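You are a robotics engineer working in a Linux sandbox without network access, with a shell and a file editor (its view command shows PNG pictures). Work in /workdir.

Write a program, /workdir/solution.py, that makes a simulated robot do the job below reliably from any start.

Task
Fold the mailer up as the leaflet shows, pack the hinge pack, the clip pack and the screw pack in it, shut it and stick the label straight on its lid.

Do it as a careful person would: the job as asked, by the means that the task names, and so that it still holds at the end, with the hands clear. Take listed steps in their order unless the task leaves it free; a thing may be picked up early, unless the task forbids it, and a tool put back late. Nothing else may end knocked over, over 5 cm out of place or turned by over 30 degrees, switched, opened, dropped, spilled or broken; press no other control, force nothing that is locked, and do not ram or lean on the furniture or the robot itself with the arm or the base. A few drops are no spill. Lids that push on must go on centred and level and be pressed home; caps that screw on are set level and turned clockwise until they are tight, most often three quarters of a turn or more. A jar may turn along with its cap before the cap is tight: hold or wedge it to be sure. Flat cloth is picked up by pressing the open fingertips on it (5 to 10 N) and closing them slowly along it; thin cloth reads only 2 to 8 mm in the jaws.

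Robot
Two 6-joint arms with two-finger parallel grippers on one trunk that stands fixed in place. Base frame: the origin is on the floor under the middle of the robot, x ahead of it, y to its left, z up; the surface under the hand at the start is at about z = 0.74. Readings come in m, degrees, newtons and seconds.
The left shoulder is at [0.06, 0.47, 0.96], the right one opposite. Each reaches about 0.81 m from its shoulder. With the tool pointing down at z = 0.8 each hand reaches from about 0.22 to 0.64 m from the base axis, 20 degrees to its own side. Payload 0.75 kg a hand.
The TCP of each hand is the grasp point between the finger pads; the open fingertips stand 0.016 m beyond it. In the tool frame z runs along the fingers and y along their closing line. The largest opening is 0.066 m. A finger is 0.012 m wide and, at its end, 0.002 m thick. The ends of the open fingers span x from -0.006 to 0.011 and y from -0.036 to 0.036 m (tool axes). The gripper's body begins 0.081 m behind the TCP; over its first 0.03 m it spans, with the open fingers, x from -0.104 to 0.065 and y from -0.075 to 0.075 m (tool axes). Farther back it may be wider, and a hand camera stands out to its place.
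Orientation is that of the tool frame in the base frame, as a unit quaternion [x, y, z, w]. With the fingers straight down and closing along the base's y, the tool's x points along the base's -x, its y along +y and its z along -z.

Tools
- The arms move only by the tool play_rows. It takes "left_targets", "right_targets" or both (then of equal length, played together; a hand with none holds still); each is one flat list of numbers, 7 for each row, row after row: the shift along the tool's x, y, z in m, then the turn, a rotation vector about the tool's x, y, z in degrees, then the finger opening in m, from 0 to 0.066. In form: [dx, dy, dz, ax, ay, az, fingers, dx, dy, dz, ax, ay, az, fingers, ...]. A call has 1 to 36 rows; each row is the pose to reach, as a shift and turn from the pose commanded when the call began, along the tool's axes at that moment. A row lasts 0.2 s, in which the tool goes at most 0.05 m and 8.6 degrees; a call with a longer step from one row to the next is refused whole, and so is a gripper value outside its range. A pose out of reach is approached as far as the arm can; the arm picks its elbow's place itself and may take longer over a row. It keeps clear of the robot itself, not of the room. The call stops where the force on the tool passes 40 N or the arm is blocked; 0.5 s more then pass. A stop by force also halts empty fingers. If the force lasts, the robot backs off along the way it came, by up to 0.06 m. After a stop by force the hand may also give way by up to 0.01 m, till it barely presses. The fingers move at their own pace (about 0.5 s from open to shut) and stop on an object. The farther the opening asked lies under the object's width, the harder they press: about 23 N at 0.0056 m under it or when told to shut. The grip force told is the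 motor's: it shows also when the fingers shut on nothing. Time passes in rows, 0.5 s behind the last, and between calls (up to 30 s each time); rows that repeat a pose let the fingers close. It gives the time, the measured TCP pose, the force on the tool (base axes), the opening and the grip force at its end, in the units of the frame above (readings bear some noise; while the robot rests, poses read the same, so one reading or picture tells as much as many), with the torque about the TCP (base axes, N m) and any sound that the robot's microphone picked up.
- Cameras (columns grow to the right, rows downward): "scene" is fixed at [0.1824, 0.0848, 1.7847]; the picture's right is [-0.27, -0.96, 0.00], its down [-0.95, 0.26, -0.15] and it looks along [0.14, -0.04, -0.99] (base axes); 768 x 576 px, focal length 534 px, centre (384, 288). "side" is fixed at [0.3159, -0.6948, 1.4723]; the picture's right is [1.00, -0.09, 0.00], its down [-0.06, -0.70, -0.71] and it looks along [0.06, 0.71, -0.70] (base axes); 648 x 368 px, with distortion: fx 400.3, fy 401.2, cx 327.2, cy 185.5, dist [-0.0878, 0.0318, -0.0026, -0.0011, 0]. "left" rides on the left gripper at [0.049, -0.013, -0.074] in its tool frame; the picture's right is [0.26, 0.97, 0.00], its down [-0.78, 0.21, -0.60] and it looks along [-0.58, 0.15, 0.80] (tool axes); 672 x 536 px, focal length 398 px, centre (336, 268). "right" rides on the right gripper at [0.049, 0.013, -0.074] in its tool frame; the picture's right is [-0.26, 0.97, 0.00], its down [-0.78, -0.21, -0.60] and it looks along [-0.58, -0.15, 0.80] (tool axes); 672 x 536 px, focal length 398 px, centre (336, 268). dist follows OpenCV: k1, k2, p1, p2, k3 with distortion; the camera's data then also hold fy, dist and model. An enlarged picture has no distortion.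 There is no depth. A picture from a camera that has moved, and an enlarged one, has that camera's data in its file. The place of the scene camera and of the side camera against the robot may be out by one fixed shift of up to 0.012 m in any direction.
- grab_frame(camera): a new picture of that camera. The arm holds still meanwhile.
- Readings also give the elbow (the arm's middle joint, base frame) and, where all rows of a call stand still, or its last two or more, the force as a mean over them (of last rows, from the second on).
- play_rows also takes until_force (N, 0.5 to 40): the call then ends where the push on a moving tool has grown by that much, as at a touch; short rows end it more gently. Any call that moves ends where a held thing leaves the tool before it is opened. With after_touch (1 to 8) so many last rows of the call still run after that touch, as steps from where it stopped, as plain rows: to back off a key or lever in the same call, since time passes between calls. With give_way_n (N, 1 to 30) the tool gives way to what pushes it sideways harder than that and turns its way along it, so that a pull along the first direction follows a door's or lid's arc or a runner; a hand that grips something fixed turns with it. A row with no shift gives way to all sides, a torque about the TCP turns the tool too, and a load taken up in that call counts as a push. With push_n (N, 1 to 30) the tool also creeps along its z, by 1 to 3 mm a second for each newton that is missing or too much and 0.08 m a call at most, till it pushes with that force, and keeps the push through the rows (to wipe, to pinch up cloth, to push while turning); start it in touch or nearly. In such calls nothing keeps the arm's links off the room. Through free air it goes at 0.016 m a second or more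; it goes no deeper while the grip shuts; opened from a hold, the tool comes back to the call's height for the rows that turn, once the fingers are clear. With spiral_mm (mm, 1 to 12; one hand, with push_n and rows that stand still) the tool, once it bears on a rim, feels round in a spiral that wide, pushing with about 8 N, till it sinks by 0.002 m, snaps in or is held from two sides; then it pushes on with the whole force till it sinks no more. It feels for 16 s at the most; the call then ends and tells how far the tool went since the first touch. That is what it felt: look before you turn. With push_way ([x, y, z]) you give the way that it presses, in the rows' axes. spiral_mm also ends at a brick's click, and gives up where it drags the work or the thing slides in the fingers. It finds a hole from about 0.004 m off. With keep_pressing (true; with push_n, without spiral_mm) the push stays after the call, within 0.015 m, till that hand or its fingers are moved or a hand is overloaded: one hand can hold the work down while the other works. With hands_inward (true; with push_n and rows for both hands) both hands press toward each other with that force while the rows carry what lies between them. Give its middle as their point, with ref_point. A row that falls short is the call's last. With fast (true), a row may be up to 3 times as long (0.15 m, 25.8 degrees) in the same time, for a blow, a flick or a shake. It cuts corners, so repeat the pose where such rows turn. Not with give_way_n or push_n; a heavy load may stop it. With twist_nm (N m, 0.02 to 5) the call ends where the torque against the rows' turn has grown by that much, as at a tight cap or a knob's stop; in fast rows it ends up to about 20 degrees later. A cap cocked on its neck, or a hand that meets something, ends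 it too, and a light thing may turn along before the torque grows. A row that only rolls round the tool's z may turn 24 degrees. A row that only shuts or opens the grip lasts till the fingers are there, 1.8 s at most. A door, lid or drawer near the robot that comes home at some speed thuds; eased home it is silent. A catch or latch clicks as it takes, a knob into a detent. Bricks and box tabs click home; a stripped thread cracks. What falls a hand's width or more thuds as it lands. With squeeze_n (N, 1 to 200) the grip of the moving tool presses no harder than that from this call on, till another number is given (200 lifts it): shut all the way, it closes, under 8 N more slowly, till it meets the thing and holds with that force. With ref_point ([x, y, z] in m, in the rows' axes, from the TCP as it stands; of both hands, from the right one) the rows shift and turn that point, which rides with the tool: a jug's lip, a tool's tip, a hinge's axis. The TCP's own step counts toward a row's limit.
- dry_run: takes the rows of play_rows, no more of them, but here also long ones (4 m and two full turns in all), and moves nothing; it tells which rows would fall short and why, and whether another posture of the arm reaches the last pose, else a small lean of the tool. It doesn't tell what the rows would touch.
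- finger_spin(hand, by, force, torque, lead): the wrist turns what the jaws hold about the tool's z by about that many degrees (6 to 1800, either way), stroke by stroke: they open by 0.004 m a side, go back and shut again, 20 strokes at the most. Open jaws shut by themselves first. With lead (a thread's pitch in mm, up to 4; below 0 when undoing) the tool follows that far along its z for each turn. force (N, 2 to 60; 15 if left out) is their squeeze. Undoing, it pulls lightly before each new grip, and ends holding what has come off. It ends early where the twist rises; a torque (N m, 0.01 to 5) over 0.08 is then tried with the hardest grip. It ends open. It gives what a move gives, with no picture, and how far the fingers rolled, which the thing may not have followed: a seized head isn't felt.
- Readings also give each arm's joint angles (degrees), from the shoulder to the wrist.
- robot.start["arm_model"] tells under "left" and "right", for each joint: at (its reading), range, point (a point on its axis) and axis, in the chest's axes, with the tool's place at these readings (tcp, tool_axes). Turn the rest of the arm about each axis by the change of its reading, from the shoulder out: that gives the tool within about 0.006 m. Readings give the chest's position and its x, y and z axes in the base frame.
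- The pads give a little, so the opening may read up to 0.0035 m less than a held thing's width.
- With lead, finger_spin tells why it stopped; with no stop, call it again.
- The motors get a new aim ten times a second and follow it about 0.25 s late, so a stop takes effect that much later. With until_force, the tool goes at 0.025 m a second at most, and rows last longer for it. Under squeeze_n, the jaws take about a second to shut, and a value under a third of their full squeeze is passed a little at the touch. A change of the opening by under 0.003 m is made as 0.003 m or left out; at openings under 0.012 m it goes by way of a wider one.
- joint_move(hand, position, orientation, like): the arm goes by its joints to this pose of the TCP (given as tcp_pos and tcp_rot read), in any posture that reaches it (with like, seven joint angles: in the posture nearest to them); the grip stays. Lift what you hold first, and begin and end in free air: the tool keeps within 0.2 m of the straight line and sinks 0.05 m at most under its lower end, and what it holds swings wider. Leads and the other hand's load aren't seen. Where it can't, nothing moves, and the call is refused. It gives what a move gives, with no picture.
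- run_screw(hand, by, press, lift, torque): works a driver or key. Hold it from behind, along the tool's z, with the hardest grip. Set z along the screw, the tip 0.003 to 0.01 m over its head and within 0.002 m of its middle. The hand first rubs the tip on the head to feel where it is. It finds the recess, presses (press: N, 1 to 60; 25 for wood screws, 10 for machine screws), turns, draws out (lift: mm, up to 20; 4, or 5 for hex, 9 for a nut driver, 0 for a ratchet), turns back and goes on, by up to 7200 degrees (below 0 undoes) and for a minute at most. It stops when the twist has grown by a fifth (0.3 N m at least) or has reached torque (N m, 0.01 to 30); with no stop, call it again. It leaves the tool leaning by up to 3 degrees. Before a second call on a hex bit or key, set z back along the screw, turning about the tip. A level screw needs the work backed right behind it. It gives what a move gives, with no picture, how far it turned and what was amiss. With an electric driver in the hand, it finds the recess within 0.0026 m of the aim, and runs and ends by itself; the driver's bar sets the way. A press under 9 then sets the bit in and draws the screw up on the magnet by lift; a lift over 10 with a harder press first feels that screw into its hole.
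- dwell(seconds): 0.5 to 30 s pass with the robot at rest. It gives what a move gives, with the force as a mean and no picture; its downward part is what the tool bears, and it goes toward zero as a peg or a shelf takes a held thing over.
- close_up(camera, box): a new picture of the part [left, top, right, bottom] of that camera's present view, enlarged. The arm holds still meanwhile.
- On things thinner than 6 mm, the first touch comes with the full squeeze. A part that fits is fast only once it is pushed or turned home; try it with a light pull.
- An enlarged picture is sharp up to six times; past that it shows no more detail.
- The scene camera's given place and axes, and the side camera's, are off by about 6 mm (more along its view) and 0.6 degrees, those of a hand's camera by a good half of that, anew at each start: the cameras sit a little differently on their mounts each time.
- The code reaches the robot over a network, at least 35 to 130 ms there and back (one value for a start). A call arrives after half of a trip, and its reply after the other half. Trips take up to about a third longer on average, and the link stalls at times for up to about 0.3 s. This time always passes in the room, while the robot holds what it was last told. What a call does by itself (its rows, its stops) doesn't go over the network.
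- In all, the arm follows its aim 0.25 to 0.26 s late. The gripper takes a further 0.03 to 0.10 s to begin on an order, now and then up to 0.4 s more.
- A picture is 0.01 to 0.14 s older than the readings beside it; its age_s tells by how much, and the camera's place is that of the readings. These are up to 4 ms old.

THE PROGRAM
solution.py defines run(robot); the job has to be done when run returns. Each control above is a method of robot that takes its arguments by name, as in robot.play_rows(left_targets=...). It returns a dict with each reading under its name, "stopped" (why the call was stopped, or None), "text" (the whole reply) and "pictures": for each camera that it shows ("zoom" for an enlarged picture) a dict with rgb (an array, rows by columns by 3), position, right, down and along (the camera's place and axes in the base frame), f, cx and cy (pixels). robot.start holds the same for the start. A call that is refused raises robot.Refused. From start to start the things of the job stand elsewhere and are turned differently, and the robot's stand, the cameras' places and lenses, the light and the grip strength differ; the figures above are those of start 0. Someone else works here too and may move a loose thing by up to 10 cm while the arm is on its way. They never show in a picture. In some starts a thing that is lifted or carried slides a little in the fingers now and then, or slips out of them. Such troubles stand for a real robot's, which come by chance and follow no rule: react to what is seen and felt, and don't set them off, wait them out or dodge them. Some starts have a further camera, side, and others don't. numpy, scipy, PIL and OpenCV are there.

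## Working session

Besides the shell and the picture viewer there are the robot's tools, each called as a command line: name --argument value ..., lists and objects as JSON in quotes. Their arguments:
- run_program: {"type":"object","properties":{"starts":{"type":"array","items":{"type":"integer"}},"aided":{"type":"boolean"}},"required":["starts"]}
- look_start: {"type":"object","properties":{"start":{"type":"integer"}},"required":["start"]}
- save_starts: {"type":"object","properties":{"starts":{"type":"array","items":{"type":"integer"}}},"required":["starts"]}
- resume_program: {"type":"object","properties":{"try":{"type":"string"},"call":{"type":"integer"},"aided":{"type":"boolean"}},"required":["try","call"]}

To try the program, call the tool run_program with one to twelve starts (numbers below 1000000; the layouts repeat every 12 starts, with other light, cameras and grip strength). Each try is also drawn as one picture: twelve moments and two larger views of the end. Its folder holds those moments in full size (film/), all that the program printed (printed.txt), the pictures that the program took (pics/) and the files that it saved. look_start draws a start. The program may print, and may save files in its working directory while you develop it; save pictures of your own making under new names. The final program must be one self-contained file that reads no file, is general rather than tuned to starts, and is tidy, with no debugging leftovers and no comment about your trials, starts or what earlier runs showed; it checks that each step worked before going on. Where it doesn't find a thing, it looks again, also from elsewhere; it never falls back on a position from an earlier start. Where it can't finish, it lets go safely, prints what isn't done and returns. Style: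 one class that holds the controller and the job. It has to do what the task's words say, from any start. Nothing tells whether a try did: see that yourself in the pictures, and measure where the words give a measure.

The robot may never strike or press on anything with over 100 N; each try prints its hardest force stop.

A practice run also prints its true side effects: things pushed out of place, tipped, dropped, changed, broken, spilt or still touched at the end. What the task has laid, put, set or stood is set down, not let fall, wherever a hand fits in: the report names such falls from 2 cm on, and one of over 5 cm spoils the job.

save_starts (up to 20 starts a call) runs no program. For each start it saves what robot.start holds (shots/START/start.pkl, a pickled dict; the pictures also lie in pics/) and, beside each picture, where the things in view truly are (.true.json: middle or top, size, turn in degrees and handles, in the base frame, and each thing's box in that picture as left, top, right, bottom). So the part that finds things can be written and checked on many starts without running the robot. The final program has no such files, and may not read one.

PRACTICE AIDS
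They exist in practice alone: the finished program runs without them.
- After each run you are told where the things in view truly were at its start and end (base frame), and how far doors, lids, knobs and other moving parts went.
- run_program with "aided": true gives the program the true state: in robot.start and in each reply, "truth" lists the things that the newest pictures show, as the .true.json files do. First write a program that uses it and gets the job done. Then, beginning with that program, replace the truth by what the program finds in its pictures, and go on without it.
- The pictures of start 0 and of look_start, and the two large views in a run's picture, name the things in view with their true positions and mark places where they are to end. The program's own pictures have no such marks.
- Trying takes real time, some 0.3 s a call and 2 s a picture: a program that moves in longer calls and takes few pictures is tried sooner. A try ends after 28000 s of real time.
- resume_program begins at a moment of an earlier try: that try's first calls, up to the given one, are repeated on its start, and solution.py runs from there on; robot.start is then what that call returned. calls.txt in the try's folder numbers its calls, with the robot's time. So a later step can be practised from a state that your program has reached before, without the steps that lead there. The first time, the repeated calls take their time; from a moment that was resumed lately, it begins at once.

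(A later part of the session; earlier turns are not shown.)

run_program --starts '[48,49,50,51,52,53,54,55,56,57,58,59]'

```text
start 48: the program ran to its end; ended at 1331 s after 732 calls; force stops 0; side effects: none; picture: runs/108_start48/film.png
truly, at the start (base frame, m): mailer middle [0.317, 0.055, 0.741], turned -78.0 degrees; hinge pack middle [0.272, 0.342, 0.748], turned -142.0 degrees; mailer inside top [0.321, 0.055, 0.743], turned -78.0 degrees; clip pack middle [0.572, 0.273, 0.748], turned -105.0 degrees; screw pack middle [0.392, 0.306, 0.748], turned 17.0 degrees; label middle [0.461, -0.352, 0.815], turned -79.0 degrees; mailer left lid wing middle [0.454, 0.193, 0.741], turned to 0.0 degrees (shut 90.0, open 0.0); mailer left back ear middle [0.371, 0.187, 0.741], turned to 0.0 degrees (shut 90.0, open 0.0); mailer left inner wall middle [0.278, 0.238, 0.741], turned to 0.0 degrees (shut 90.0, open 0.0); mailer left wall top middle [0.284, 0.208, 0.741], turned to 0.0 degrees (shut 90.0, open 0.0); mailer left outer wall middle [0.291, 0.178, 0.741], turned to -0.0 degrees (shut 90.0, open 0.0); mailer right front ear middle [0.263, -0.078, 0.741], turned to -0.0 degrees (shut 90.0, open 0.0); mailer right outer wall middle [0.343, -0.069, 0.741], turned to -0.0 degrees (shut 90.0, open 0.0); mailer right wall top middle [0.35, -0.099, 0.741], turned to 0.0 degrees (shut 90.0, open 0.0); mailer front wall middle [0.238, 0.038, 0.741], turned to 0.0 degrees (shut 90.0, open 0.0); mailer lid middle [0.475, 0.088, 0.741], turned to -0.0 degrees (shut 90.0, open 0.0)
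truly, at the end (base frame, m): mailer middle [0.376, 0.041, 0.741], turned -89.0 degrees; hinge pack middle [0.383, -0.007, 0.751], turned -179.0 degrees; mailer inside top [0.38, 0.041, 0.743], turned -89.0 degrees; clip pack middle [0.382, 0.092, 0.751], turned -179.0 degrees; screw pack middle [0.38, 0.044, 0.751], turned 1.0 degrees; label middle [0.378, 0.019, 0.796], turned -89.0 degrees; label feeder middle [0.501, -0.344, 0.777], turned -79.0 degrees; mailer left wall top middle [0.375, 0.136, 0.796], turned to 94.7 degrees (shut 90.0, open 0.0); mailer left front ear middle [0.344, 0.136, 0.768], turned to 89.5 degrees (shut 90.0, open 0.0); mailer left outer wall middle [0.375, 0.139, 0.769], turned to 89.5 degrees (shut 90.0, open 0.0); mailer left inner wall middle [0.375, 0.132, 0.769], turned to 84.6 degrees (shut 90.0, open 0.0); mailer left lid wing middle [0.376, 0.125, 0.774], turned to 97.0 degrees (shut 90.0, open 0.0); mailer left back ear middle [0.405, 0.136, 0.767], turned to 89.5 degrees (shut 90.0, open 0.0); mailer right wall top middle [0.377, -0.054, 0.796], turned to 93.6 degrees (shut 90.0, open 0.0); mailer right front ear middle [0.346, -0.055, 0.768], turned to 89.5 degrees (shut 90.0, open 0.0); mailer lid middle [0.377, 0.041, 0.794], turned to 91.5 degrees (shut 90.0, open 0.0)
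truly, parts that move: mailer left lid wing turns from 90 (shut) to 0 (open) degrees: 0 at the start, -0.8 to 166.5 on the way, 97 at the end; mailer left back ear turns from 90 (shut) to 0 (open) degrees: 0 at the start, -32.8 to 141.8 on the way, 89.5 at the end; mailer left inner wall turns from 90 (shut) to 0 (open) degrees: 0 at the start, 0 to 108.6 on the way, 84.6 at the end; mailer left wall top turns from 90 (shut) to 0 (open) degrees: 0 at the start, -0.1 to 99.1 on the way, 94.7 at the end; mailer left outer wall turns from 90 (shut) to 0 (open) degrees: -0 at the start, -0 to 90.5 on the way, 89.5 at the end; mailer right front ear turns from 90 (shut) to 0 (open) degrees: -0 at the start, -56.6 to 155.1 on the way, 89.5 at the end; mailer right outer wall turns from 90 (shut) to 0 (open) degrees: -0 at the start, -0 to 90.6 on the way, 89.5 at the end; mailer right wall top turns from 90 (shut) to 0 (open) degrees: 0 at the start, -0.1 to 98.8 on the way, 93.6 at the end

start 49: the program ran to its end; ended at 1304 s after 724 calls; force stops 0; side effects: none; picture: runs/108_start49/film.png
truly, at the start (base frame, m): mailer middle [0.378, -0.066, 0.741], turned -108.0 degrees; hinge pack middle [0.285, 0.295, 0.748], turned 98.0 degrees; mailer inside top [0.382, -0.067, 0.743], turned -108.0 degrees; clip pack middle [0.409, 0.444, 0.748], turned 17.0 degrees; screw pack middle [0.445, 0.286, 0.748], turned 161.0 degrees; label middle [0.438, -0.335, 0.815], turned -117.0 degrees; mailer right back ear middle [0.418, -0.204, 0.741], turned to 0.0 degrees (shut 90.0, open 0.0); mailer back wall middle [0.456, -0.092, 0.741], turned to -0.0 degrees (shut 90.0, open 0.0); mailer right outer wall middle [0.339, -0.186, 0.741], turned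 to -0.0 degrees (shut 90.0, open 0.0); mailer right wall top middle [0.33, -0.215, 0.741], turned to 0.0 degrees (shut 90.0, open 0.0); mailer right inner wall middle [0.32, -0.244, 0.741], turned to 0.0 degrees (shut 90.0, open 0.0); mailer right lid wing middle [0.499, -0.218, 0.741], turned to 0.0 degrees (shut 90.0, open 0.0); mailer right front ear middle [0.265, -0.154, 0.741], turned to -0.0 degrees (shut 90.0, open 0.0); mailer front wall middle [0.301, -0.041, 0.741], turned to 0.0 degrees (shut 90.0, open 0.0); mailer lid middle [0.532, -0.116, 0.741], turned to -0.0 degrees (shut 90.0, open 0.0); mailer left back ear middle [0.491, 0.022, 0.741], turned to 0.0 degrees (shut 90.0, open 0.0)
truly, at the end (base frame, m): mailer middle [0.384, 0.042, 0.741], turned -90.0 degrees; hinge pack middle [0.382, -0.005, 0.751], turned 0.0 degrees; mailer inside top [0.388, 0.042, 0.743], turned -90.0 degrees; clip pack middle [0.393, 0.093, 0.751], turned 179.0 degrees; screw pack middle [0.394, 0.046, 0.751], turned 0.0 degrees; label middle [0.384, 0.022, 0.796], turned -91.0 degrees; label feeder middle [0.474, -0.354, 0.777], turned -117.0 degrees; mailer left wall top middle [0.384, 0.137, 0.797], turned to 80.7 degrees (shut 90.0, open 0.0); mailer left front ear middle [0.353, 0.137, 0.768], turned to 89.5 degrees (shut 90.0, open 0.0); mailer left outer wall middle [0.384, 0.14, 0.769], turned to 89.6 degrees (shut 90.0, open 0.0); mailer left inner wall middle [0.384, 0.133, 0.771], turned to 98.4 degrees (shut 90.0, open 0.0); mailer left lid wing middle [0.384, 0.125, 0.775], turned to 102.4 degrees (shut 90.0, open 0.0); mailer left back ear middle [0.414, 0.137, 0.767], turned to 89.5 degrees (shut 90.0, open 0.0); mailer right wall top middle [0.384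, -0.053, 0.796], turned to 93.8 degrees (shut 90.0, open 0.0); mailer right front ear middle [0.353, -0.053, 0.768], turned to 89.5 degrees (shut 90.0, open 0.0); mailer right outer wall middle [0.384, -0.057, 0.769], turned to 89.5 degrees (shut 90.0, open 0.0)
truly, parts that move: mailer right back ear turns from 90 (shut) to 0 (open) degrees: 0 at the start, -13.4 to 152.6 on the way, 89.5 at the end; mailer back wall turns from 90 (shut) to 0 (open) degrees: -0 at the start, -0 to 148.4 on the way, 91 at the end; mailer right outer wall turns from 90 (shut) to 0 (open) degrees: -0 at the start, -0 to 90.6 on the way, 89.5 at the end; mailer right wall top turns from 90 (shut) to 0 (open) degrees: 0 at the start, -0.2 to 98.8 on the way, 93.8 at the end; mailer right inner wall turns from 90 (shut) to 0 (open) degrees: 0 at the start, 0 to 109.4 on the way, 85.4 at the end; mailer right lid wing turns from 90 (shut) to 0 (open) degrees: 0 at the start, -1 to 172 on the way, 102.6 at the end; mailer right front ear turns from 90 (shut) to 0 (open) degrees: -0 at the start, -63.6 to 166.6 on the way, 89.5 at the end; mailer front wall turns from 90 (shut) to 0 (open) degrees: 0 at the start, 0 to 156.4 on the way, 89.4 at the end

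start 50: the program ran to its end; ended at 1344 s after 722 calls; force stops 0; side effects: none; picture: runs/108_start50/film.png
truly, at the start (base frame, m): mailer middle [0.362, 0.025, 0.741], turned -60.0 degrees; hinge pack middle [0.578, 0.421, 0.748], turned 56.0 degrees; mailer inside top [0.366, 0.027, 0.743], turned -60.0 degrees; clip pack middle [0.495, 0.289, 0.748], turned 142.0 degrees; screw pack middle [0.389, 0.27, 0.748], turned 108.0 degrees; label middle [0.368, -0.345, 0.815], turned -82.0 degrees; mailer right front ear middle [0.352, -0.118, 0.741], turned to -0.0 degrees (shut 90.0, open 0.0); mailer front wall middle [0.292, -0.016, 0.741], turned to 0.0 degrees (shut 90.0, open 0.0); mailer right outer wall middle [0.425, -0.084, 0.741], turned to -0.0 degrees (shut 90.0, open 0.0); mailer right wall top middle [0.44, -0.111, 0.741], turned to 0.0 degrees (shut 90.0, open 0.0); mailer right inner wall middle [0.456, -0.137, 0.741], turned to 0.0 degrees (shut 90.0, open 0.0); mailer left lid wing middle [0.45, 0.199, 0.741], turned to 0.0 degrees (shut 90.0, open 0.0); mailer right back ear middle [0.491, -0.038, 0.741], turned to 0.0 degrees (shut 90.0, open 0.0); mailer back wall middle [0.433, 0.066, 0.741], turned to -0.0 degrees (shut 90.0, open 0.0); mailer left front ear middle [0.234, 0.088, 0.741], turned to -0.0 degrees (shut 90.0, open 0.0); mailer left back ear middle [0.373, 0.168, 0.741], turned to 0.0 degrees (shut 90.0, open 0.0)
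truly, at the end (base frame, m): mailer middle [0.399, 0.044, 0.741], turned -88.0 degrees; hinge pack middle [0.407, -0.001, 0.751], turned 2.0 degrees; mailer inside top [0.403, 0.044, 0.743], turned -88.0 degrees; clip pack middle [0.406, 0.098, 0.751], turned -180.0 degrees; screw pack middle [0.407, 0.049, 0.751], turned -178.0 degrees; label middle [0.402, 0.023, 0.796], turned -88.0 degrees; label feeder middle [0.408, -0.34, 0.777], turned -82.0 degrees; mailer left wall top middle [0.396, 0.139, 0.796], turned to 93.9 degrees (shut 90.0, open 0.0); mailer left front ear middle [0.365, 0.138, 0.768], turned to 89.5 degrees (shut 90.0, open 0.0); mailer left outer wall middle [0.395, 0.143, 0.769], turned to 89.5 degrees (shut 90.0, open 0.0); mailer left inner wall middle [0.396, 0.135, 0.769], turned to 85.3 degrees (shut 90.0, open 0.0); mailer left lid wing middle [0.397, 0.128, 0.774], turned to 97.5 degrees (shut 90.0, open 0.0); mailer left back ear middle [0.425, 0.14, 0.767], turned to 89.5 degrees (shut 90.0, open 0.0); mailer right wall top middle [0.403, -0.051, 0.796], turned to 94.1 degrees (shut 90.0, open 0.0); mailer lid middle [0.4, 0.044, 0.794], turned to 91.5 degrees (shut 90.0, open 0.0); mailer front wall middle [0.345, 0.042, 0.769], turned to 89.4 degrees (shut 90.0, open 0.0)
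truly, parts that move: mailer right front ear turns from 90 (shut) to 0 (open) degrees: -0 at the start, -54.1 to 166.1 on the way, 89.5 at the end; mailer front wall turns from 90 (shut) to 0 (open) degrees: 0 at the start, 0 to 153.5 on the way, 89.4 at the end; mailer right outer wall turns from 90 (shut) to 0 (open) degrees: -0 at the start, -0 to 90.6 on the way, 89.5 at the end; mailer right wall top turns from 90 (shut) to 0 (open) degrees: 0 at the start, -1.3 to 98.9 on the way, 94.1 at the end; mailer right inner wall turns from 90 (shut) to 0 (open) degrees: 0 at the start, 0 to 109.5 on the way, 85.1 at the end; mailer left lid wing turns from 90 (shut) to 0 (open) degrees: 0 at the start, 0 to 164.2 on the way, 97.5 at the end; mailer right back ear turns from 90 (shut) to 0 (open) degrees: 0 at the start, -12.6 to 145.8 on the way, 89.5 at the end; mailer back wall turns from 90 (shut) to 0 (open) degrees: -0 at the start, -0.1 to 147.9 on the way, 91 at the end

start 51: the program ran to its end; ended at 1290 s after 691 calls; force stops 0; side effects: none; picture: runs/108_start51/film.png
truly, at the start (base frame, m): mailer middle [0.374, 0.008, 0.741], turned -57.0 degrees; hinge pack middle [0.638, 0.41, 0.748], turned 112.0 degrees; mailer inside top [0.378, 0.01, 0.743], turned -57.0 degrees; clip pack middle [0.365, 0.407, 0.748], turned 64.0 degrees; screw pack middle [0.53, 0.456, 0.748], turned 45.0 degrees; label middle [0.515, -0.35, 0.815], turned -95.0 degrees; mailer front wall middle [0.306, -0.036, 0.741], turned to -0.0 degrees (shut 90.0, open 0.0); mailer right front ear middle [0.371, -0.135, 0.741], turned to -0.0 degrees (shut 90.0, open 0.0); mailer right outer wall middle [0.443, -0.097, 0.741], turned to -0.0 degrees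 (shut 90.0, open 0.0); mailer right wall top middle [0.459, -0.123, 0.741], turned to 0.0 degrees (shut 90.0, open 0.0); mailer back wall middle [0.443, 0.053, 0.741], turned to -0.0 degrees (shut 90.0, open 0.0); mailer right inner wall middle [0.476, -0.149, 0.741], turned to 0.0 degrees (shut 90.0, open 0.0); mailer right back ear middle [0.506, -0.048, 0.741], turned to 0.0 degrees (shut 90.0, open 0.0); mailer left front ear middle [0.243, 0.064, 0.741], turned to -0.0 degrees (shut 90.0, open 0.0); mailer left outer wall middle [0.306, 0.114, 0.741], turned to -0.0 degrees (shut 90.0, open 0.0); mailer left inner wall middle [0.272, 0.165, 0.741], turned to 0.0 degrees (shut 90.0, open 0.0)
truly, at the end (base frame, m): mailer middle [0.386, 0.046, 0.741], turned -88.0 degrees; hinge pack middle [0.395, 0.0, 0.751], turned -176.0 degrees; mailer inside top [0.39, 0.047, 0.743], turned -88.0 degrees; clip pack middle [0.388, 0.099, 0.751], turned 2.0 degrees; screw pack middle [0.389, 0.051, 0.751], turned 3.0 degrees; label middle [0.387, 0.026, 0.796], turned -88.0 degrees; mailer left wall top middle [0.382, 0.142, 0.797], turned to 80.3 degrees (shut 90.0, open 0.0); label feeder middle [0.555, -0.354, 0.777], turned -95.0 degrees; mailer left front ear middle [0.351, 0.14, 0.768], turned to 89.5 degrees (shut 90.0, open 0.0); mailer left outer wall middle [0.382, 0.145, 0.769], turned to 89.6 degrees (shut 90.0, open 0.0); mailer left inner wall middle [0.382, 0.138, 0.771], turned to 98.9 degrees (shut 90.0, open 0.0); mailer left lid wing middle [0.383, 0.132, 0.774], turned to 93.2 degrees (shut 90.0, open 0.0); mailer left back ear middle [0.412, 0.143, 0.767], turned to 89.5 degrees (shut 90.0, open 0.0); mailer right wall top middle [0.389, -0.049,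 0.796], turned to 93.8 degrees (shut 90.0, open 0.0); mailer lid middle [0.386, 0.046, 0.794], turned to 91.4 degrees (shut 90.0, open 0.0); mailer front wall middle [0.331, 0.044, 0.769], turned to 89.3 degrees (shut 90.0, open 0.0)
truly, parts that move: mailer front wall turns from 90 (shut) to 0 (open) degrees: -0 at the start, -0 to 157.1 on the way, 89.3 at the end; mailer right front ear turns from 90 (shut) to 0 (open) degrees: -0 at the start, -66.2 to 166.2 on the way, 89.5 at the end; mailer right outer wall turns from 90 (shut) to 0 (open) degrees: -0 at the start, -0 to 90.6 on the way, 89.5 at the end; mailer right wall top turns from 90 (shut) to 0 (open) degrees: 0 at the start, -0.2 to 98.8 on the way, 93.8 at the end; mailer back wall turns from 90 (shut) to 0 (open) degrees: -0 at the start, -0 to 147.1 on the way, 91.1 at the end; mailer right inner wall turns from 90 (shut) to 0 (open) degrees: 0 at the start, 0 to 109.4 on the way, 85.5 at the end; mailer right back ear turns from 90 (shut) to 0 (open) degrees: 0 at the start, -11.4 to 150.7 on the way, 89.5 at the end; mailer left front ear turns from 90 (shut) to 0 (open) degrees: -0 at the start, -66.2 to 149.3 on the way, 89.5 at the end

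start 52: the program ran to its end; ended at 1360 s after 778 calls; force stops 0; side effects: none; picture: runs/108_start52/film.png
truly, at the start (base frame, m): mailer middle [0.445, 0.052, 0.741], turned 132.0 degrees; hinge pack middle [0.326, 0.297, 0.748], turned 48.0 degrees; mailer inside top [0.442, 0.049, 0.743], turned 132.0 degrees; clip pack middle [0.466, 0.257, 0.748], turned -32.0 degrees; screw pack middle [0.52, 0.369, 0.748], turned -151.0 degrees; label middle [0.499, -0.4, 0.815], turned -89.0 degrees; mailer lid middle [0.324, -0.056, 0.741], turned to -0.0 degrees (shut 90.0, open 0.0); mailer back wall middle [0.384, -0.002, 0.741], turned to -0.0 degrees (shut 90.0, open 0.0); mailer left lid wing middle [0.395, -0.136, 0.741], turned to 0.0 degrees (shut 90.0, open 0.0); mailer tuck flap middle [0.268, -0.107, 0.741], turned to -0.0 degrees (shut 90.0, open 0.0); mailer left back ear middle [0.464, -0.09, 0.741], turned to 0.0 degrees (shut 90.0, open 0.0); mailer right lid wing middle [0.252, 0.023, 0.741], turned to 0.0 degrees (shut 90.0, open 0.0); mailer right front ear middle [0.425, 0.194, 0.741], turned to -0.0 degrees (shut 90.0, open 0.0); mailer right back ear middle [0.306, 0.087, 0.741], turned to 0.0 degrees (shut 90.0, open 0.0); mailer right inner wall middle [0.32, 0.191, 0.741], turned to 0.0 degrees (shut 90.0, open 0.0); mailer left outer wall middle [0.529, -0.042, 0.741], turned to -0.0 degrees (shut 90.0, open 0.0)
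truly, at the end (base frame, m): mailer middle [0.388, 0.049, 0.741], turned -88.0 degrees; hinge pack middle [0.397, 0.0, 0.751], turned 5.0 degrees; mailer inside top [0.392, 0.049, 0.743], turned -88.0 degrees; clip pack middle [0.394, 0.1, 0.751], turned -178.0 degrees; screw pack middle [0.392, 0.051, 0.751], turned -178.0 degrees; label middle [0.389, 0.029, 0.796], turned -89.0 degrees; label feeder middle [0.539, -0.399, 0.777], turned -89.0 degrees; mailer left wall top middle [0.384, 0.144, 0.797], turned to 81.6 degrees (shut 90.0, open 0.0); mailer left front ear middle [0.353, 0.143, 0.768], turned to 89.5 degrees (shut 90.0, open 0.0); mailer left outer wall middle [0.384, 0.147, 0.769], turned to 89.5 degrees (shut 90.0, open 0.0); mailer left inner wall middle [0.384, 0.14, 0.77], turned to 97.6 degrees (shut 90.0, open 0.0); mailer left lid wing middle [0.385, 0.134, 0.774], turned to 95.2 degrees (shut 90.0, open 0.0); mailer left back ear middle [0.414, 0.145, 0.767], turned to 89.5 degrees (shut 90.0, open 0.0); mailer right wall top middle [0.391, -0.046, 0.796], turned to 93.9 degrees (shut 90.0, open 0.0); mailer lid middle [0.388, 0.049, 0.794], turned to 91.4 degrees (shut 90.0, open 0.0); mailer right front ear middle [0.361, -0.047, 0.768], turned to 89.5 degrees (shut 90.0, open 0.0)
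truly, parts that move: mailer lid turns from 90 (shut) to 0 (open) degrees: -0 at the start, -4.6 to 91.5 on the way, 91.4 at the end; mailer back wall turns from 90 (shut) to 0 (open) degrees: -0 at the start, -0.1 to 146.9 on the way, 91.1 at the end; mailer left lid wing turns from 90 (shut) to 0 (open) degrees: 0 at the start, -0.9 to 168.5 on the way, 95.2 at the end; mailer tuck flap turns from 90 (shut) to 0 (open) degrees: -0 at the start, -0 to 116.5 on the way, 88.1 at the end; mailer left back ear turns from 90 (shut) to 0 (open) degrees: 0 at the start, -25.6 to 147.8 on the way, 89.5 at the end; mailer right lid wing turns from 90 (shut) to 0 (open) degrees: 0 at the start, -2.5 to 172 on the way, 102.6 at the end; mailer right front ear turns from 90 (shut) to 0 (open) degrees: -0 at the start, -60.5 to 165.6 on the way, 89.5 at the end; mailer right back ear turns from 90 (shut) to 0 (open) degrees: 0 at the start, -11.2 to 151 on the way, 89.5 at the end

start 53: the program ran to its end; ended at 1335 s after 746 calls; force stops 0; side effects: none; picture: runs/108_start53/film.png
truly, at the start (base frame, m): mailer middle [0.425, -0.042, 0.741], turned 75.0 degrees; hinge pack middle [0.348, 0.477, 0.748], turned 92.0 degrees; mailer inside top [0.421, -0.041, 0.743], turned 75.0 degrees; clip pack middle [0.49, 0.266, 0.748], turned -87.0 degrees; screw pack middle [0.505, 0.356, 0.748], turned -62.0 degrees; label middle [0.528, -0.341, 0.815], turned -76.0 degrees; mailer back wall middle [0.346, -0.021, 0.741], turned to -0.0 degrees (shut 90.0, open 0.0); mailer left back ear middle [0.317, -0.136, 0.741], turned to 0.0 degrees (shut 90.0, open 0.0); mailer left outer wall middle [0.393, -0.164, 0.741], turned to -0.0 degrees (shut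 90.0, open 0.0); mailer left lid wing middle [0.241, -0.104, 0.741], turned to 0.0 degrees (shut 90.0, open 0.0); mailer lid middle [0.269, 0.0, 0.741], turned to -0.0 degrees (shut 90.0, open 0.0); mailer left wall top middle [0.385, -0.194, 0.741], turned to 0.0 degrees (shut 90.0, open 0.0); mailer left inner wall middle [0.377, -0.223, 0.741], turned to 0.0 degrees (shut 90.0, open 0.0); mailer left front ear middle [0.472, -0.177, 0.741], turned to -0.0 degrees (shut 90.0, open 0.0); mailer front wall middle [0.504, -0.063, 0.741], turned to 0.0 degrees (shut 90.0, open 0.0); mailer right back ear middle [0.378, 0.093, 0.741], turned to 0.0 degrees (shut 90.0, open 0.0)
truly, at the end (base frame, m): mailer middle [0.4, 0.041, 0.741], turned -88.0 degrees; hinge pack middle [0.408, -0.004, 0.751], turned 2.0 degrees; mailer inside top [0.404, 0.041, 0.743], turned -88.0 degrees; clip pack middle [0.405, 0.095, 0.751], turned 0.0 degrees; screw pack middle [0.406, 0.047, 0.751], turned -178.0 degrees; label middle [0.401, 0.02, 0.796], turned -88.0 degrees; mailer left wall top middle [0.397, 0.136, 0.796], turned to 93.8 degrees (shut 90.0, open 0.0); mailer left front ear middle [0.367, 0.135, 0.768], turned to 89.5 degrees (shut 90.0, open 0.0); label feeder middle [0.567, -0.331, 0.777], turned -76.0 degrees; mailer left outer wall middle [0.397, 0.14, 0.769], turned to 89.5 degrees (shut 90.0, open 0.0); mailer left inner wall middle [0.397, 0.133, 0.769], turned to 85.5 degrees (shut 90.0, open 0.0); mailer left lid wing middle [0.398, 0.125, 0.774], turned to 97.9 degrees (shut 90.0, open 0.0); mailer left back ear middle [0.427, 0.137, 0.767], turned to 89.5 degrees (shut 90.0, open 0.0); mailer right wall top middle [0.403, -0.054, 0.796], turned to 93.7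 degrees (shut 90.0, open 0.0); mailer right front ear middle [0.373, -0.055, 0.768], turned to 89.5 degrees (shut 90.0, open 0.0); mailer lid middle [0.401, 0.041, 0.794], turned to 91.4 degrees (shut 90.0, open 0.0)
truly, parts that move: mailer back wall turns from 90 (shut) to 0 (open) degrees: -0 at the start, -0 to 147.4 on the way, 91.1 at the end; mailer left back ear turns from 90 (shut) to 0 (open) degrees: 0 at the start, -26.9 to 144.1 on the way, 89.5 at the end; mailer left outer wall turns from 90 (shut) to 0 (open) degrees: -0 at the start, -0 to 90.6 on the way, 89.5 at the end; mailer left lid wing turns from 90 (shut) to 0 (open) degrees: 0 at the start, -0.6 to 164.6 on the way, 97.9 at the end; mailer lid turns from 90 (shut) to 0 (open) degrees: -0 at the start, -4.5 to 91.5 on the way, 91.4 at the end; mailer left wall top turns from 90 (shut) to 0 (open) degrees: 0 at the start, 0 to 98.7 on the way, 93.8 at the end; mailer left inner wall turns from 90 (shut) to 0 (open) degrees: 0 at the start, 0 to 109.1 on the way, 85.5 at the end; mailer left front ear turns from 90 (shut) to 0 (open) degrees: -0 at the start, -47.9 to 148 on the way, 89.5 at the end

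start 54: the program ran to its end; ended at 1380 s after 732 calls; force stops 0; side effects: none; picture: runs/108_start54/film.png
truly, at the start (base frame, m): mailer middle [0.508, 0.097, 0.741], turned 86.0 degrees; hinge pack middle [0.343, 0.304, 0.748], turned 1.0 degrees; mailer inside top [0.504, 0.098, 0.743], turned 86.0 degrees; clip pack middle [0.611, 0.439, 0.748], turned -79.0 degrees; screw pack middle [0.447, 0.422, 0.748], turned -105.0 degrees; label middle [0.46, -0.365, 0.815], turned -56.0 degrees; mailer right lid wing middle [0.353, 0.215, 0.741], turned to 0.0 degrees (shut 90.0, open 0.0); mailer right back ear middle [0.436, 0.221, 0.741], turned to 0.0 degrees (shut 90.0, open 0.0); mailer right inner wall middle [0.52, 0.284, 0.741], turned to 0.0 degrees (shut 90.0, open 0.0); mailer right wall top middle [0.518, 0.254, 0.741], turned to 0.0 degrees (shut 90.0, open 0.0); mailer right outer wall middle [0.516, 0.223, 0.741], turned to -0.0 degrees (shut 90.0, open 0.0); mailer lid middle [0.347, 0.108, 0.741], turned to -0.0 degrees (shut 90.0, open 0.0); mailer back wall middle [0.426, 0.103, 0.741], turned to -0.0 degrees (shut 90.0, open 0.0); mailer tuck flap middle [0.271, 0.113, 0.741], turned to -0.0 degrees (shut 90.0, open 0.0); mailer left lid wing middle [0.339, 0.001, 0.741], turned to 0.0 degrees (shut 90.0, open 0.0); mailer right front ear middle [0.595, 0.211, 0.741], turned to -0.0 degrees (shut 90.0, open 0.0)
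truly, at the end (base frame, m): mailer middle [0.388, 0.041, 0.741], turned -87.0 degrees; hinge pack middle [0.395, -0.007, 0.751], turned -176.0 degrees; mailer inside top [0.392, 0.041, 0.743], turned -87.0 degrees; clip pack middle [0.39, 0.093, 0.751], turned 2.0 degrees; screw pack middle [0.395, 0.045, 0.751], turned -177.0 degrees; label middle [0.388, 0.023, 0.796], turned -87.0 degrees; label feeder middle [0.493, -0.343, 0.777], turned -56.0 degrees; mailer left wall top middle [0.383, 0.136, 0.796], turned to 94.6 degrees (shut 90.0, open 0.0); mailer left front ear middle [0.353, 0.134, 0.768], turned to 89.5 degrees (shut 90.0, open 0.0); mailer left outer wall middle [0.383, 0.139, 0.769], turned to 89.5 degrees (shut 90.0, open 0.0); mailer left inner wall middle [0.384, 0.132, 0.769], turned to 84.6 degrees (shut 90.0, open 0.0); mailer left lid wing middle [0.385, 0.126, 0.774], turned to 95.8 degrees (shut 90.0, open 0.0); mailer left back ear middle [0.413, 0.137, 0.767], turned to 89.5 degrees (shut 90.0, open 0.0); mailer right wall top middle [0.393, -0.054, 0.796], turned to 93.4 degrees (shut 90.0, open 0.0); mailer right front ear middle [0.362, -0.056, 0.768], turned to 89.5 degrees (shut 90.0, open 0.0); mailer right outer wall middle [0.393, -0.057, 0.769], turned to 89.5 degrees (shut 90.0, open 0.0)
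truly, parts that move: mailer right lid wing turns from 90 (shut) to 0 (open) degrees: 0 at the start, -1.5 to 172 on the way, 100.3 at the end; mailer right back ear turns from 90 (shut) to 0 (open) degrees: 0 at the start, -13 to 158.9 on the way, 89.5 at the end; mailer right inner wall turns from 90 (shut) to 0 (open) degrees: 0 at the start, 0 to 109.2 on the way, 85.8 at the end; mailer right wall top turns from 90 (shut) to 0 (open) degrees: 0 at the start, -1.4 to 98.7 on the way, 93.4 at the end; mailer right outer wall turns from 90 (shut) to 0 (open) degrees: -0 at the start, -0 to 90.6 on the way, 89.5 at the end; mailer lid turns from 90 (shut) to 0 (open) degrees: -0 at the start, -4.4 to 91.5 on the way, 91.5 at the end; mailer back wall turns from 90 (shut) to 0 (open) degrees: -0 at the start, -0 to 148 on the way, 91 at the end; mailer tuck flap turns from 90 (shut) to 0 (open) degrees: -0 at the start, -0 to 115.4 on the way, 88 at the end

start 55: the program ran to its end; ended at 1246 s after 642 calls; force stops 0; side effects: none; picture: runs/108_start55/film.png
truly, at the start (base frame, m): mailer middle [0.354, -0.072, 0.741], turned -92.0 degrees; hinge pack middle [0.525, 0.358, 0.748], turned 7.0 degrees; mailer inside top [0.358, -0.073, 0.743], turned -92.0 degrees; clip pack middle [0.441, 0.27, 0.748], turned 37.0 degrees; screw pack middle [0.287, 0.274, 0.748], turned -92.0 degrees; label middle [0.457, -0.408, 0.815], turned -115.0 degrees; mailer right outer wall middle [0.349, -0.198, 0.741], turned to -0.0 degrees (shut 90.0, open 0.0); mailer front wall middle [0.273, -0.07, 0.741], turned to 0.0 degrees (shut 90.0, open 0.0); mailer right front ear middle [0.27, -0.188, 0.741], turned to -0.0 degrees (shut 90.0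, open 0.0); mailer right wall top middle [0.348, -0.229, 0.741], turned to 0.0 degrees (shut 90.0, open 0.0); mailer back wall middle [0.436, -0.075, 0.741], turned to -0.0 degrees (shut 90.0, open 0.0); mailer right back ear middle [0.43, -0.194, 0.741], turned to 0.0 degrees (shut 90.0, open 0.0); mailer right inner wall middle [0.347, -0.26, 0.741], turned to 0.0 degrees (shut 90.0, open 0.0); mailer left outer wall middle [0.359, 0.053, 0.741], turned to -0.0 degrees (shut 90.0, open 0.0); mailer left front ear middle [0.278, 0.049, 0.741], turned to -0.0 degrees (shut 90.0, open 0.0); mailer right lid wing middle [0.512, -0.185, 0.741], turned to 0.0 degrees (shut 90.0, open 0.0)
truly, at the end (base frame, m): mailer middle [0.392, 0.04, 0.741], turned -85.0 degrees; hinge pack middle [0.404, -0.007, 0.751], turned 5.0 degrees; mailer inside top [0.396, 0.04, 0.743], turned -85.0 degrees; clip pack middle [0.395, 0.092, 0.751], turned 4.0 degrees; screw pack middle [0.4, 0.044, 0.751], turned -175.0 degrees; label middle [0.394, 0.02, 0.796], turned -85.0 degrees; label feeder middle [0.494, -0.426, 0.777], turned -115.0 degrees; mailer left wall top middle [0.384, 0.135, 0.797], turned to 80.4 degrees (shut 90.0, open 0.0); mailer left front ear middle [0.353, 0.132, 0.768], turned to 89.5 degrees (shut 90.0, open 0.0); mailer left outer wall middle [0.384, 0.138, 0.769], turned to 89.6 degrees (shut 90.0, open 0.0); mailer left inner wall middle [0.384, 0.131, 0.771], turned to 98.8 degrees (shut 90.0, open 0.0); mailer left lid wing middle [0.386, 0.124, 0.774], turned to 97.4 degrees (shut 90.0, open 0.0); mailer left back ear middle [0.414, 0.137, 0.767], turned to 89.5 degrees (shut 90.0, open 0.0); mailer right wall top middle [0.4, -0.055, 0.796], turned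 to 93.9 degrees (shut 90.0, open 0.0); mailer right front ear middle [0.37, -0.058, 0.768], turned to 89.5 degrees (shut 90.0, open 0.0); mailer lid middle [0.393, 0.04, 0.794], turned to 91.4 degrees (shut 90.0, open 0.0)
truly, parts that move: mailer right outer wall turns from 90 (shut) to 0 (open) degrees: -0 at the start, -0 to 90.6 on the way, 89.5 at the end; mailer front wall turns from 90 (shut) to 0 (open) degrees: 0 at the start, 0 to 154.5 on the way, 89.3 at the end; mailer right front ear turns from 90 (shut) to 0 (open) degrees: -0 at the start, -57.7 to 161.5 on the way, 89.5 at the end; mailer right wall top turns from 90 (shut) to 0 (open) degrees: 0 at the start, -0.2 to 98.7 on the way, 93.9 at the end; mailer back wall turns from 90 (shut) to 0 (open) degrees: -0 at the start, -0.1 to 148 on the way, 91.1 at the end; mailer right back ear turns from 90 (shut) to 0 (open) degrees: 0 at the start, -15.9 to 156.4 on the way, 89.5 at the end; mailer right inner wall turns from 90 (shut) to 0 (open) degrees: 0 at the start, 0 to 100.9 on the way, 85.3 at the end; mailer left outer wall turns from 90 (shut) to 0 (open) degrees: -0 at the start, -0 to 90.6 on the way, 89.6 at the end

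start 56: the program ran to its end; ended at 961 s after 505 calls; force stops 3, the hardest at 46 N; side effects: none; picture: runs/108_start56/film.png
truly, at the start (base frame, m): mailer middle [0.362, 0.045, 0.741], turned -106.0 degrees; hinge pack middle [0.403, 0.446, 0.748], turned 23.0 degrees; mailer inside top [0.365, 0.044, 0.743], turned -106.0 degrees; clip pack middle [0.505, 0.281, 0.748], turned -174.0 degrees; screw pack middle [0.555, 0.214, 0.748], turned 92.0 degrees; label middle [0.396, -0.329, 0.815], turned -90.0 degrees; mailer left inner wall middle [0.412, 0.226, 0.741], turned to 0.0 degrees (shut 90.0, open 0.0); mailer left wall top middle [0.404, 0.197, 0.741], turned to 0.0 degrees (shut 90.0, open 0.0); mailer left outer wall middle [0.395, 0.167, 0.741], turned to -0.0 degrees (shut 90.0, open 0.0); mailer left front ear middle [0.316, 0.181, 0.741], turned to -0.0 degrees (shut 90.0, open 0.0); mailer left back ear middle [0.471, 0.138, 0.741], turned to 0.0 degrees (shut 90.0, open 0.0); mailer right front ear middle [0.253, -0.047, 0.741], turned to -0.0 degrees (shut 90.0, open 0.0); mailer right outer wall middle [0.328, -0.076, 0.741], turned to -0.0 degrees (shut 90.0, open 0.0); mailer right wall top middle [0.32, -0.106, 0.741], turned to 0.0 degrees (shut 90.0, open 0.0); mailer front wall middle [0.283, 0.067, 0.741], turned to 0.0 degrees (shut 90.0, open 0.0); mailer right inner wall middle [0.311, -0.135, 0.741], turned to 0.0 degrees (shut 90.0, open 0.0)
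truly, at the end (base frame, m): mailer middle [0.368, 0.032, 0.741], turned -90.0 degrees; hinge pack middle [0.403, 0.446, 0.748], turned 23.0 degrees; mailer inside top [0.372, 0.032, 0.743], turned -90.0 degrees; clip pack middle [0.504, 0.288, 0.748], turned 177.0 degrees; screw pack middle [0.312, 0.292, 0.748], turned 92.0 degrees; label middle [0.379, -0.367, 0.815], turned -70.0 degrees; label feeder middle [0.417, -0.353, 0.777], turned -70.0 degrees; mailer left lid wing middle [0.422, 0.139, 0.85], turned to 6.0 degrees (shut 90.0, open 0.0); mailer right inner wall middle [0.368, -0.152, 0.762], turned to 15.3 degrees (shut 90.0, open 0.0); mailer left wall top middle [0.368, 0.127, 0.797], turned to 81.1 degrees (shut 90.0, open 0.0); mailer left front ear middle [0.337, 0.127, 0.768], turned to 89.5 degrees (shut 90.0, open 0.0); mailer left outer wall middle [0.368, 0.13, 0.769], turned to 89.5 degrees (shut 90.0, open 0.0); mailer left inner wall middle [0.368, 0.123, 0.771], turned to 98.0 degrees (shut 90.0, open 0.0); mailer right wall top middle [0.368, -0.125, 0.75], turned to 1.1 degrees (shut 90.0, open 0.0); mailer left back ear middle [0.399, 0.127, 0.768], turned to 89.5 degrees (shut 90.0, open 0.0); mailer right lid wing middle [0.424, -0.075, 0.85], turned to 0.1 degrees (shut 90.0, open 0.0)
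truly, parts that move: mailer left inner wall turns from 90 (shut) to 0 (open) degrees: 0 at the start, 0 to 109.2 on the way, 98 at the end; mailer left wall top turns from 90 (shut) to 0 (open) degrees: 0 at the start, 0 to 98.7 on the way, 81.1 at the end; mailer left outer wall turns from 90 (shut) to 0 (open) degrees: -0 at the start, -0 to 90.6 on the way, 89.5 at the end; mailer left front ear turns from 90 (shut) to 0 (open) degrees: -0 at the start, -47.7 to 149.1 on the way, 89.5 at the end; mailer left back ear turns from 90 (shut) to 0 (open) degrees: 0 at the start, -26.2 to 143.7 on the way, 89.5 at the end; mailer right front ear turns from 90 (shut) to 0 (open) degrees: -0 at the start, -47.7 to 165 on the way, 94.3 at the end; mailer right outer wall turns from 90 (shut) to 0 (open) degrees: -0 at the start, -0 to 25.7 on the way, 8.4 at the end; mailer right wall top turns from 90 (shut) to 0 (open) degrees: 0 at the start, -0.5 to 14.7 on the way, 1.1 at the end

start 57: the program ran to its end; ended at 1330 s after 715 calls; force stops 0; side effects: none; picture: runs/108_start57/film.png
truly, at the start (base frame, m): mailer middle [0.315, -0.093, 0.741], turned -113.0 degrees; hinge pack middle [0.574, 0.249, 0.748], turned 100.0 degrees; mailer inside top [0.319, -0.094, 0.743], turned -113.0 degrees; clip pack middle [0.352, 0.274, 0.748], turned 154.0 degrees; screw pack middle [0.239, 0.28, 0.748], turned -44.0 degrees; label middle [0.536, -0.411, 0.815], turned -113.0 degrees; mailer left inner wall middle [0.389, 0.079, 0.741], turned to 0.0 degrees (shut 90.0, open 0.0); mailer left front ear middle [0.288, 0.048, 0.741], turned to -0.0 degrees (shut 90.0, open 0.0); mailer left wall top middle [0.377, 0.052, 0.741], turned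 to 0.0 degrees (shut 90.0, open 0.0); mailer left outer wall middle [0.365, 0.023, 0.741], turned to -0.0 degrees (shut 90.0, open 0.0); mailer front wall middle [0.241, -0.061, 0.741], turned to 0.0 degrees (shut 90.0, open 0.0); mailer left back ear middle [0.436, -0.015, 0.741], turned to 0.0 degrees (shut 90.0, open 0.0); mailer right front ear middle [0.195, -0.17, 0.741], turned to -0.0 degrees (shut 90.0, open 0.0); mailer right outer wall middle [0.266, -0.209, 0.741], turned to -0.0 degrees (shut 90.0, open 0.0); mailer right wall top middle [0.254, -0.237, 0.741], turned to 0.0 degrees (shut 90.0, open 0.0); mailer back wall middle [0.39, -0.125, 0.741], turned to -0.0 degrees (shut 90.0, open 0.0)
truly, at the end (base frame, m): mailer middle [0.389, 0.037, 0.741], turned -91.0 degrees; hinge pack middle [0.394, -0.011, 0.751], turned 0.0 degrees; mailer inside top [0.393, 0.037, 0.743], turned -91.0 degrees; clip pack middle [0.397, 0.09, 0.751], turned 0.0 degrees; screw pack middle [0.393, 0.04, 0.751], turned 179.0 degrees; label middle [0.391, 0.016, 0.796], turned -91.0 degrees; mailer left wall top middle [0.391, 0.132, 0.797], turned to 80.5 degrees (shut 90.0, open 0.0); mailer left front ear middle [0.36, 0.132, 0.768], turned to 89.5 degrees (shut 90.0, open 0.0); label feeder middle [0.573, -0.427, 0.777], turned -113.0 degrees; mailer left outer wall middle [0.391, 0.135, 0.769], turned to 89.6 degrees (shut 90.0, open 0.0); mailer left inner wall middle [0.391, 0.128, 0.771], turned to 98.7 degrees (shut 90.0, open 0.0); mailer left lid wing middle [0.391, 0.121, 0.774], turned to 99.6 degrees (shut 90.0, open 0.0); mailer left back ear middle [0.421, 0.132, 0.767], turned to 89.5 degrees (shut 90.0, open 0.0); mailer right wall top middle [0.388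, -0.058, 0.796], turned to 93.8 degrees (shut 90.0, open 0.0); mailer right front ear middle [0.357, -0.058, 0.768], turned to 89.5 degrees (shut 90.0, open 0.0); mailer right outer wall middle [0.388, -0.062, 0.769], turned to 89.5 degrees (shut 90.0, open 0.0)
truly, parts that move: mailer left inner wall turns from 90 (shut) to 0 (open) degrees: 0 at the start, 0 to 109.2 on the way, 98.7 at the end; mailer left front ear turns from 90 (shut) to 0 (open) degrees: -0 at the start, -56.7 to 148 on the way, 89.5 at the end; mailer left wall top turns from 90 (shut) to 0 (open) degrees: 0 at the start, 0 to 98.8 on the way, 80.5 at the end; mailer left outer wall turns from 90 (shut) to 0 (open) degrees: -0 at the start, -0 to 90.5 on the way, 89.6 at the end; mailer front wall turns from 90 (shut) to 0 (open) degrees: 0 at the start, 0 to 154.2 on the way, 89.3 at the end; mailer left back ear turns from 90 (shut) to 0 (open) degrees: 0 at the start, -26.3 to 146.2 on the way, 89.5 at the end; mailer right front ear turns from 90 (shut) to 0 (open) degrees: -0 at the start, -56.7 to 166 on the way, 89.5 at the end; mailer right outer wall turns from 90 (shut) to 0 (open) degrees: -0 at the start, -0 to 90.6 on the way, 89.5 at the end

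start 58: the program ran to its end; ended at 1448 s after 814 calls; force stops 0; side effects: none; picture: runs/108_start58/film.png
truly, at the start (base frame, m): mailer middle [0.409, -0.11, 0.741], turned 58.0 degrees; hinge pack middle [0.45, 0.251, 0.748], turned -151.0 degrees; mailer inside top [0.406, -0.108, 0.743], turned 58.0 degrees; clip pack middle [0.342, 0.339, 0.748], turned -58.0 degrees; screw pack middle [0.627, 0.353, 0.748], turned -71.0 degrees; label middle [0.432, -0.352, 0.815], turned -99.0 degrees; mailer left back ear middle [0.278, -0.169, 0.741], turned to 0.0 degrees (shut 90.0, open 0.0); mailer back wall middle [0.339, -0.067, 0.741], turned to -0.0 degrees (shut 90.0, open 0.0); mailer left outer wall middle [0.343, -0.217, 0.741], turned to -0.0 degrees (shut 90.0, open 0.0); mailer left wall top middle [0.326, -0.243, 0.741], turned to 0.0 degrees (shut 90.0, open 0.0); mailer left lid wing middle [0.215, -0.116, 0.741], turned to 0.0 degrees (shut 90.0, open 0.0); mailer lid middle [0.272, -0.025, 0.741], turned to -0.0 degrees (shut 90.0, open 0.0); mailer left inner wall middle [0.311, -0.269, 0.741], turned to 0.0 degrees (shut 90.0, open 0.0); mailer left front ear middle [0.415, -0.253, 0.741], turned to -0.0 degrees (shut 90.0, open 0.0); mailer front wall middle [0.478, -0.153, 0.741], turned to 0.0 degrees (shut 90.0, open 0.0); mailer right back ear middle [0.403, 0.033, 0.741], turned to 0.0 degrees (shut 90.0, open 0.0)
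truly, at the end (base frame, m): mailer middle [0.397, 0.038, 0.741], turned -88.0 degrees; hinge pack middle [0.405, -0.009, 0.751], turned -178.0 degrees; clip pack middle [0.4, 0.089, 0.751], turned -177.0 degrees; screw pack middle [0.401, 0.042, 0.751], turned 2.0 degrees; label middle [0.397, 0.02, 0.796], turned -87.0 degrees; label feeder middle [0.472, -0.358, 0.777], turned -99.0 degrees; mailer left wall top middle [0.393, 0.133, 0.797], turned to 81.7 degrees (shut 90.0, open 0.0); mailer left front ear middle [0.362, 0.132, 0.768], turned to 89.5 degrees (shut 90.0, open 0.0); mailer left outer wall middle [0.392, 0.136, 0.769], turned to 89.5 degrees (shut 90.0, open 0.0); mailer left inner wall middle [0.393, 0.129, 0.77], turned to 97.5 degrees (shut 90.0, open 0.0); mailer left lid wing middle [0.394, 0.123, 0.774], turned to 94.5 degrees (shut 90.0, open 0.0); mailer left back ear middle [0.422, 0.134, 0.767], turned to 89.5 degrees (shut 90.0, open 0.0); mailer right wall top middle [0.401, -0.057, 0.796], turned to 93.7 degrees (shut 90.0, open 0.0); mailer right front ear middle [0.37, -0.058, 0.768], turned to 89.5 degrees (shut 90.0, open 0.0); mailer right outer wall middle [0.401, -0.06, 0.769], turned to 89.5 degrees (shut 90.0, open 0.0); mailer right inner wall middle [0.4, -0.053, 0.769], turned to 85.6 degrees (shut 90.0, open 0.0)
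truly, parts that move: mailer left back ear turns from 90 (shut) to 0 (open) degrees: 0 at the start, -27.6 to 142 on the way, 89.5 at the end; mailer back wall turns from 90 (shut) to 0 (open) degrees: -0 at the start, -0.1 to 147.6 on the way, 91.1 at the end; mailer left outer wall turns from 90 (shut) to 0 (open) degrees: -0 at the start, -0 to 90.6 on the way, 89.5 at the end; mailer left wall top turns from 90 (shut) to 0 (open) degrees: 0 at the start, 0 to 98.5 on the way, 81.7 at the end; mailer left lid wing turns from 90 (shut) to 0 (open) degrees: 0 at the start, -0.6 to 159.2 on the way, 94.5 at the end; mailer lid turns from 90 (shut) to 0 (open) degrees: -0 at the start, -5.2 to 91.5 on the way, 91.5 at the end; mailer left inner wall turns from 90 (shut) to 0 (open) degrees: 0 at the start, 0 to 109.4 on the way, 97.5 at the end; mailer left front ear turns from 90 (shut) to 0 (open) degrees: -0 at the start, -46.1 to 150.9 on the way, 89.5 at the end

start 59: the program ran to its end; ended at 342 s after 244 calls; force stops 0; side effects: none; picture: runs/108_start59/film.png
truly, at the start (base frame, m): mailer middle [0.342, 0.01, 0.741], turned -81.0 degrees; hinge pack middle [0.405, 0.233, 0.748], turned 148.0 degrees; mailer inside top [0.346, 0.011, 0.743], turned -81.0 degrees; clip pack middle [0.309, 0.279, 0.748], turned -5.0 degrees; screw pack middle [0.574, 0.427, 0.748], turned 124.0 degrees; label middle [0.455, -0.428, 0.815], turned -66.0 degrees; mailer right outer wall middle [0.362, -0.114, 0.741], turned to -0.0 degrees (shut 90.0, open 0.0); mailer right wall top middle [0.367, -0.145, 0.741], turned to 0.0 degrees (shut 90.0, open 0.0); mailer right front ear middle [0.282, -0.12, 0.741], turned to -0.0 degrees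 (shut 90.0, open 0.0); mailer right back ear middle [0.44, -0.095, 0.741], turned to 0.0 degrees (shut 90.0, open 0.0); mailer front wall middle [0.262, -0.003, 0.741], turned to -0.0 degrees (shut 90.0, open 0.0); mailer back wall middle [0.423, 0.023, 0.741], turned to -0.0 degrees (shut 90.0, open 0.0); mailer right inner wall middle [0.371, -0.175, 0.741], turned to 0.0 degrees (shut 90.0, open 0.0); mailer right lid wing middle [0.519, -0.07, 0.741], turned to 0.0 degrees (shut 90.0, open 0.0); mailer lid middle [0.502, 0.035, 0.741], turned to -0.0 degrees (shut 90.0, open 0.0); mailer left outer wall middle [0.322, 0.134, 0.741], turned to -0.0 degrees (shut 90.0, open 0.0)
truly, at the end (base frame, m): mailer middle [0.324, -0.018, 0.742], turned -90.0 degrees; hinge pack middle [0.417, 0.294, 0.748], turned 147.0 degrees; mailer inside top [0.328, -0.018, 0.743], turned -90.0 degrees; clip pack middle [0.309, 0.279, 0.748], turned -5.0 degrees; screw pack middle [0.574, 0.427, 0.748], turned 124.0 degrees; label middle [0.455, -0.428, 0.815], turned -66.0 degrees; label feeder middle [0.492, -0.411, 0.777], turned -66.0 degrees; mailer right inner wall middle [0.324, -0.205, 0.742], turned to -0.0 degrees (shut 90.0, open 0.0); mailer right wall top middle [0.324, -0.175, 0.742], turned to -0.0 degrees (shut 90.0, open 0.0); mailer left inner wall middle [0.324, 0.169, 0.742], turned to 0.0 degrees (shut 90.0, open 0.0); mailer right outer wall middle [0.324, -0.144, 0.742], turned to 0.0 degrees (shut 90.0, open 0.0); mailer left wall top middle [0.324, 0.139, 0.742], turned to 0.0 degrees (shut 90.0, open 0.0); mailer right front ear middle [0.244, -0.136, 0.742], turned to 0.0 degrees (shut 90.0, open 0.0); mailer right back ear middle [0.404, -0.136, 0.742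], turned to 0.1 degrees (shut 90.0, open 0.0); mailer left outer wall middle [0.324, 0.108, 0.742], turned to 0.2 degrees (shut 90.0, open 0.0); mailer left front ear middle [0.244, 0.101, 0.742], turned to 0.0 degrees (shut 90.0, open 0.0)
truly, parts that move: mailer right outer wall turns from 90 (shut) to 0 (open) degrees: -0 at the start, -0 to 0.1 on the way, 0 at the end; mailer right wall top turns from 90 (shut) to 0 (open) degrees: 0 at the start, 0 to 0 on the way, -0 at the end; mailer right front ear turns from 90 (shut) to 0 (open) degrees: -0 at the start, -0 to -0 on the way, 0 at the end; mailer right back ear turns from 90 (shut) to 0 (open) degrees: 0 at the start, 0 to 0.1 on the way, 0.1 at the end; mailer front wall turns from 90 (shut) to 0 (open) degrees: -0 at the start, -0 to 0.2 on the way, 0.2 at the end; mailer back wall turns from 90 (shut) to 0 (open) degrees: -0 at the start, -0 to 0.1 on the way, 0 at the end; mailer right inner wall turns from 90 (shut) to 0 (open) degrees: 0 at the start, 0 to 0 on the way, -0 at the end; mailer right lid wing turns from 90 (shut) to 0 (open) degrees: 0 at the start, 0 to 0.1 on the way, 0.1 at the end
```

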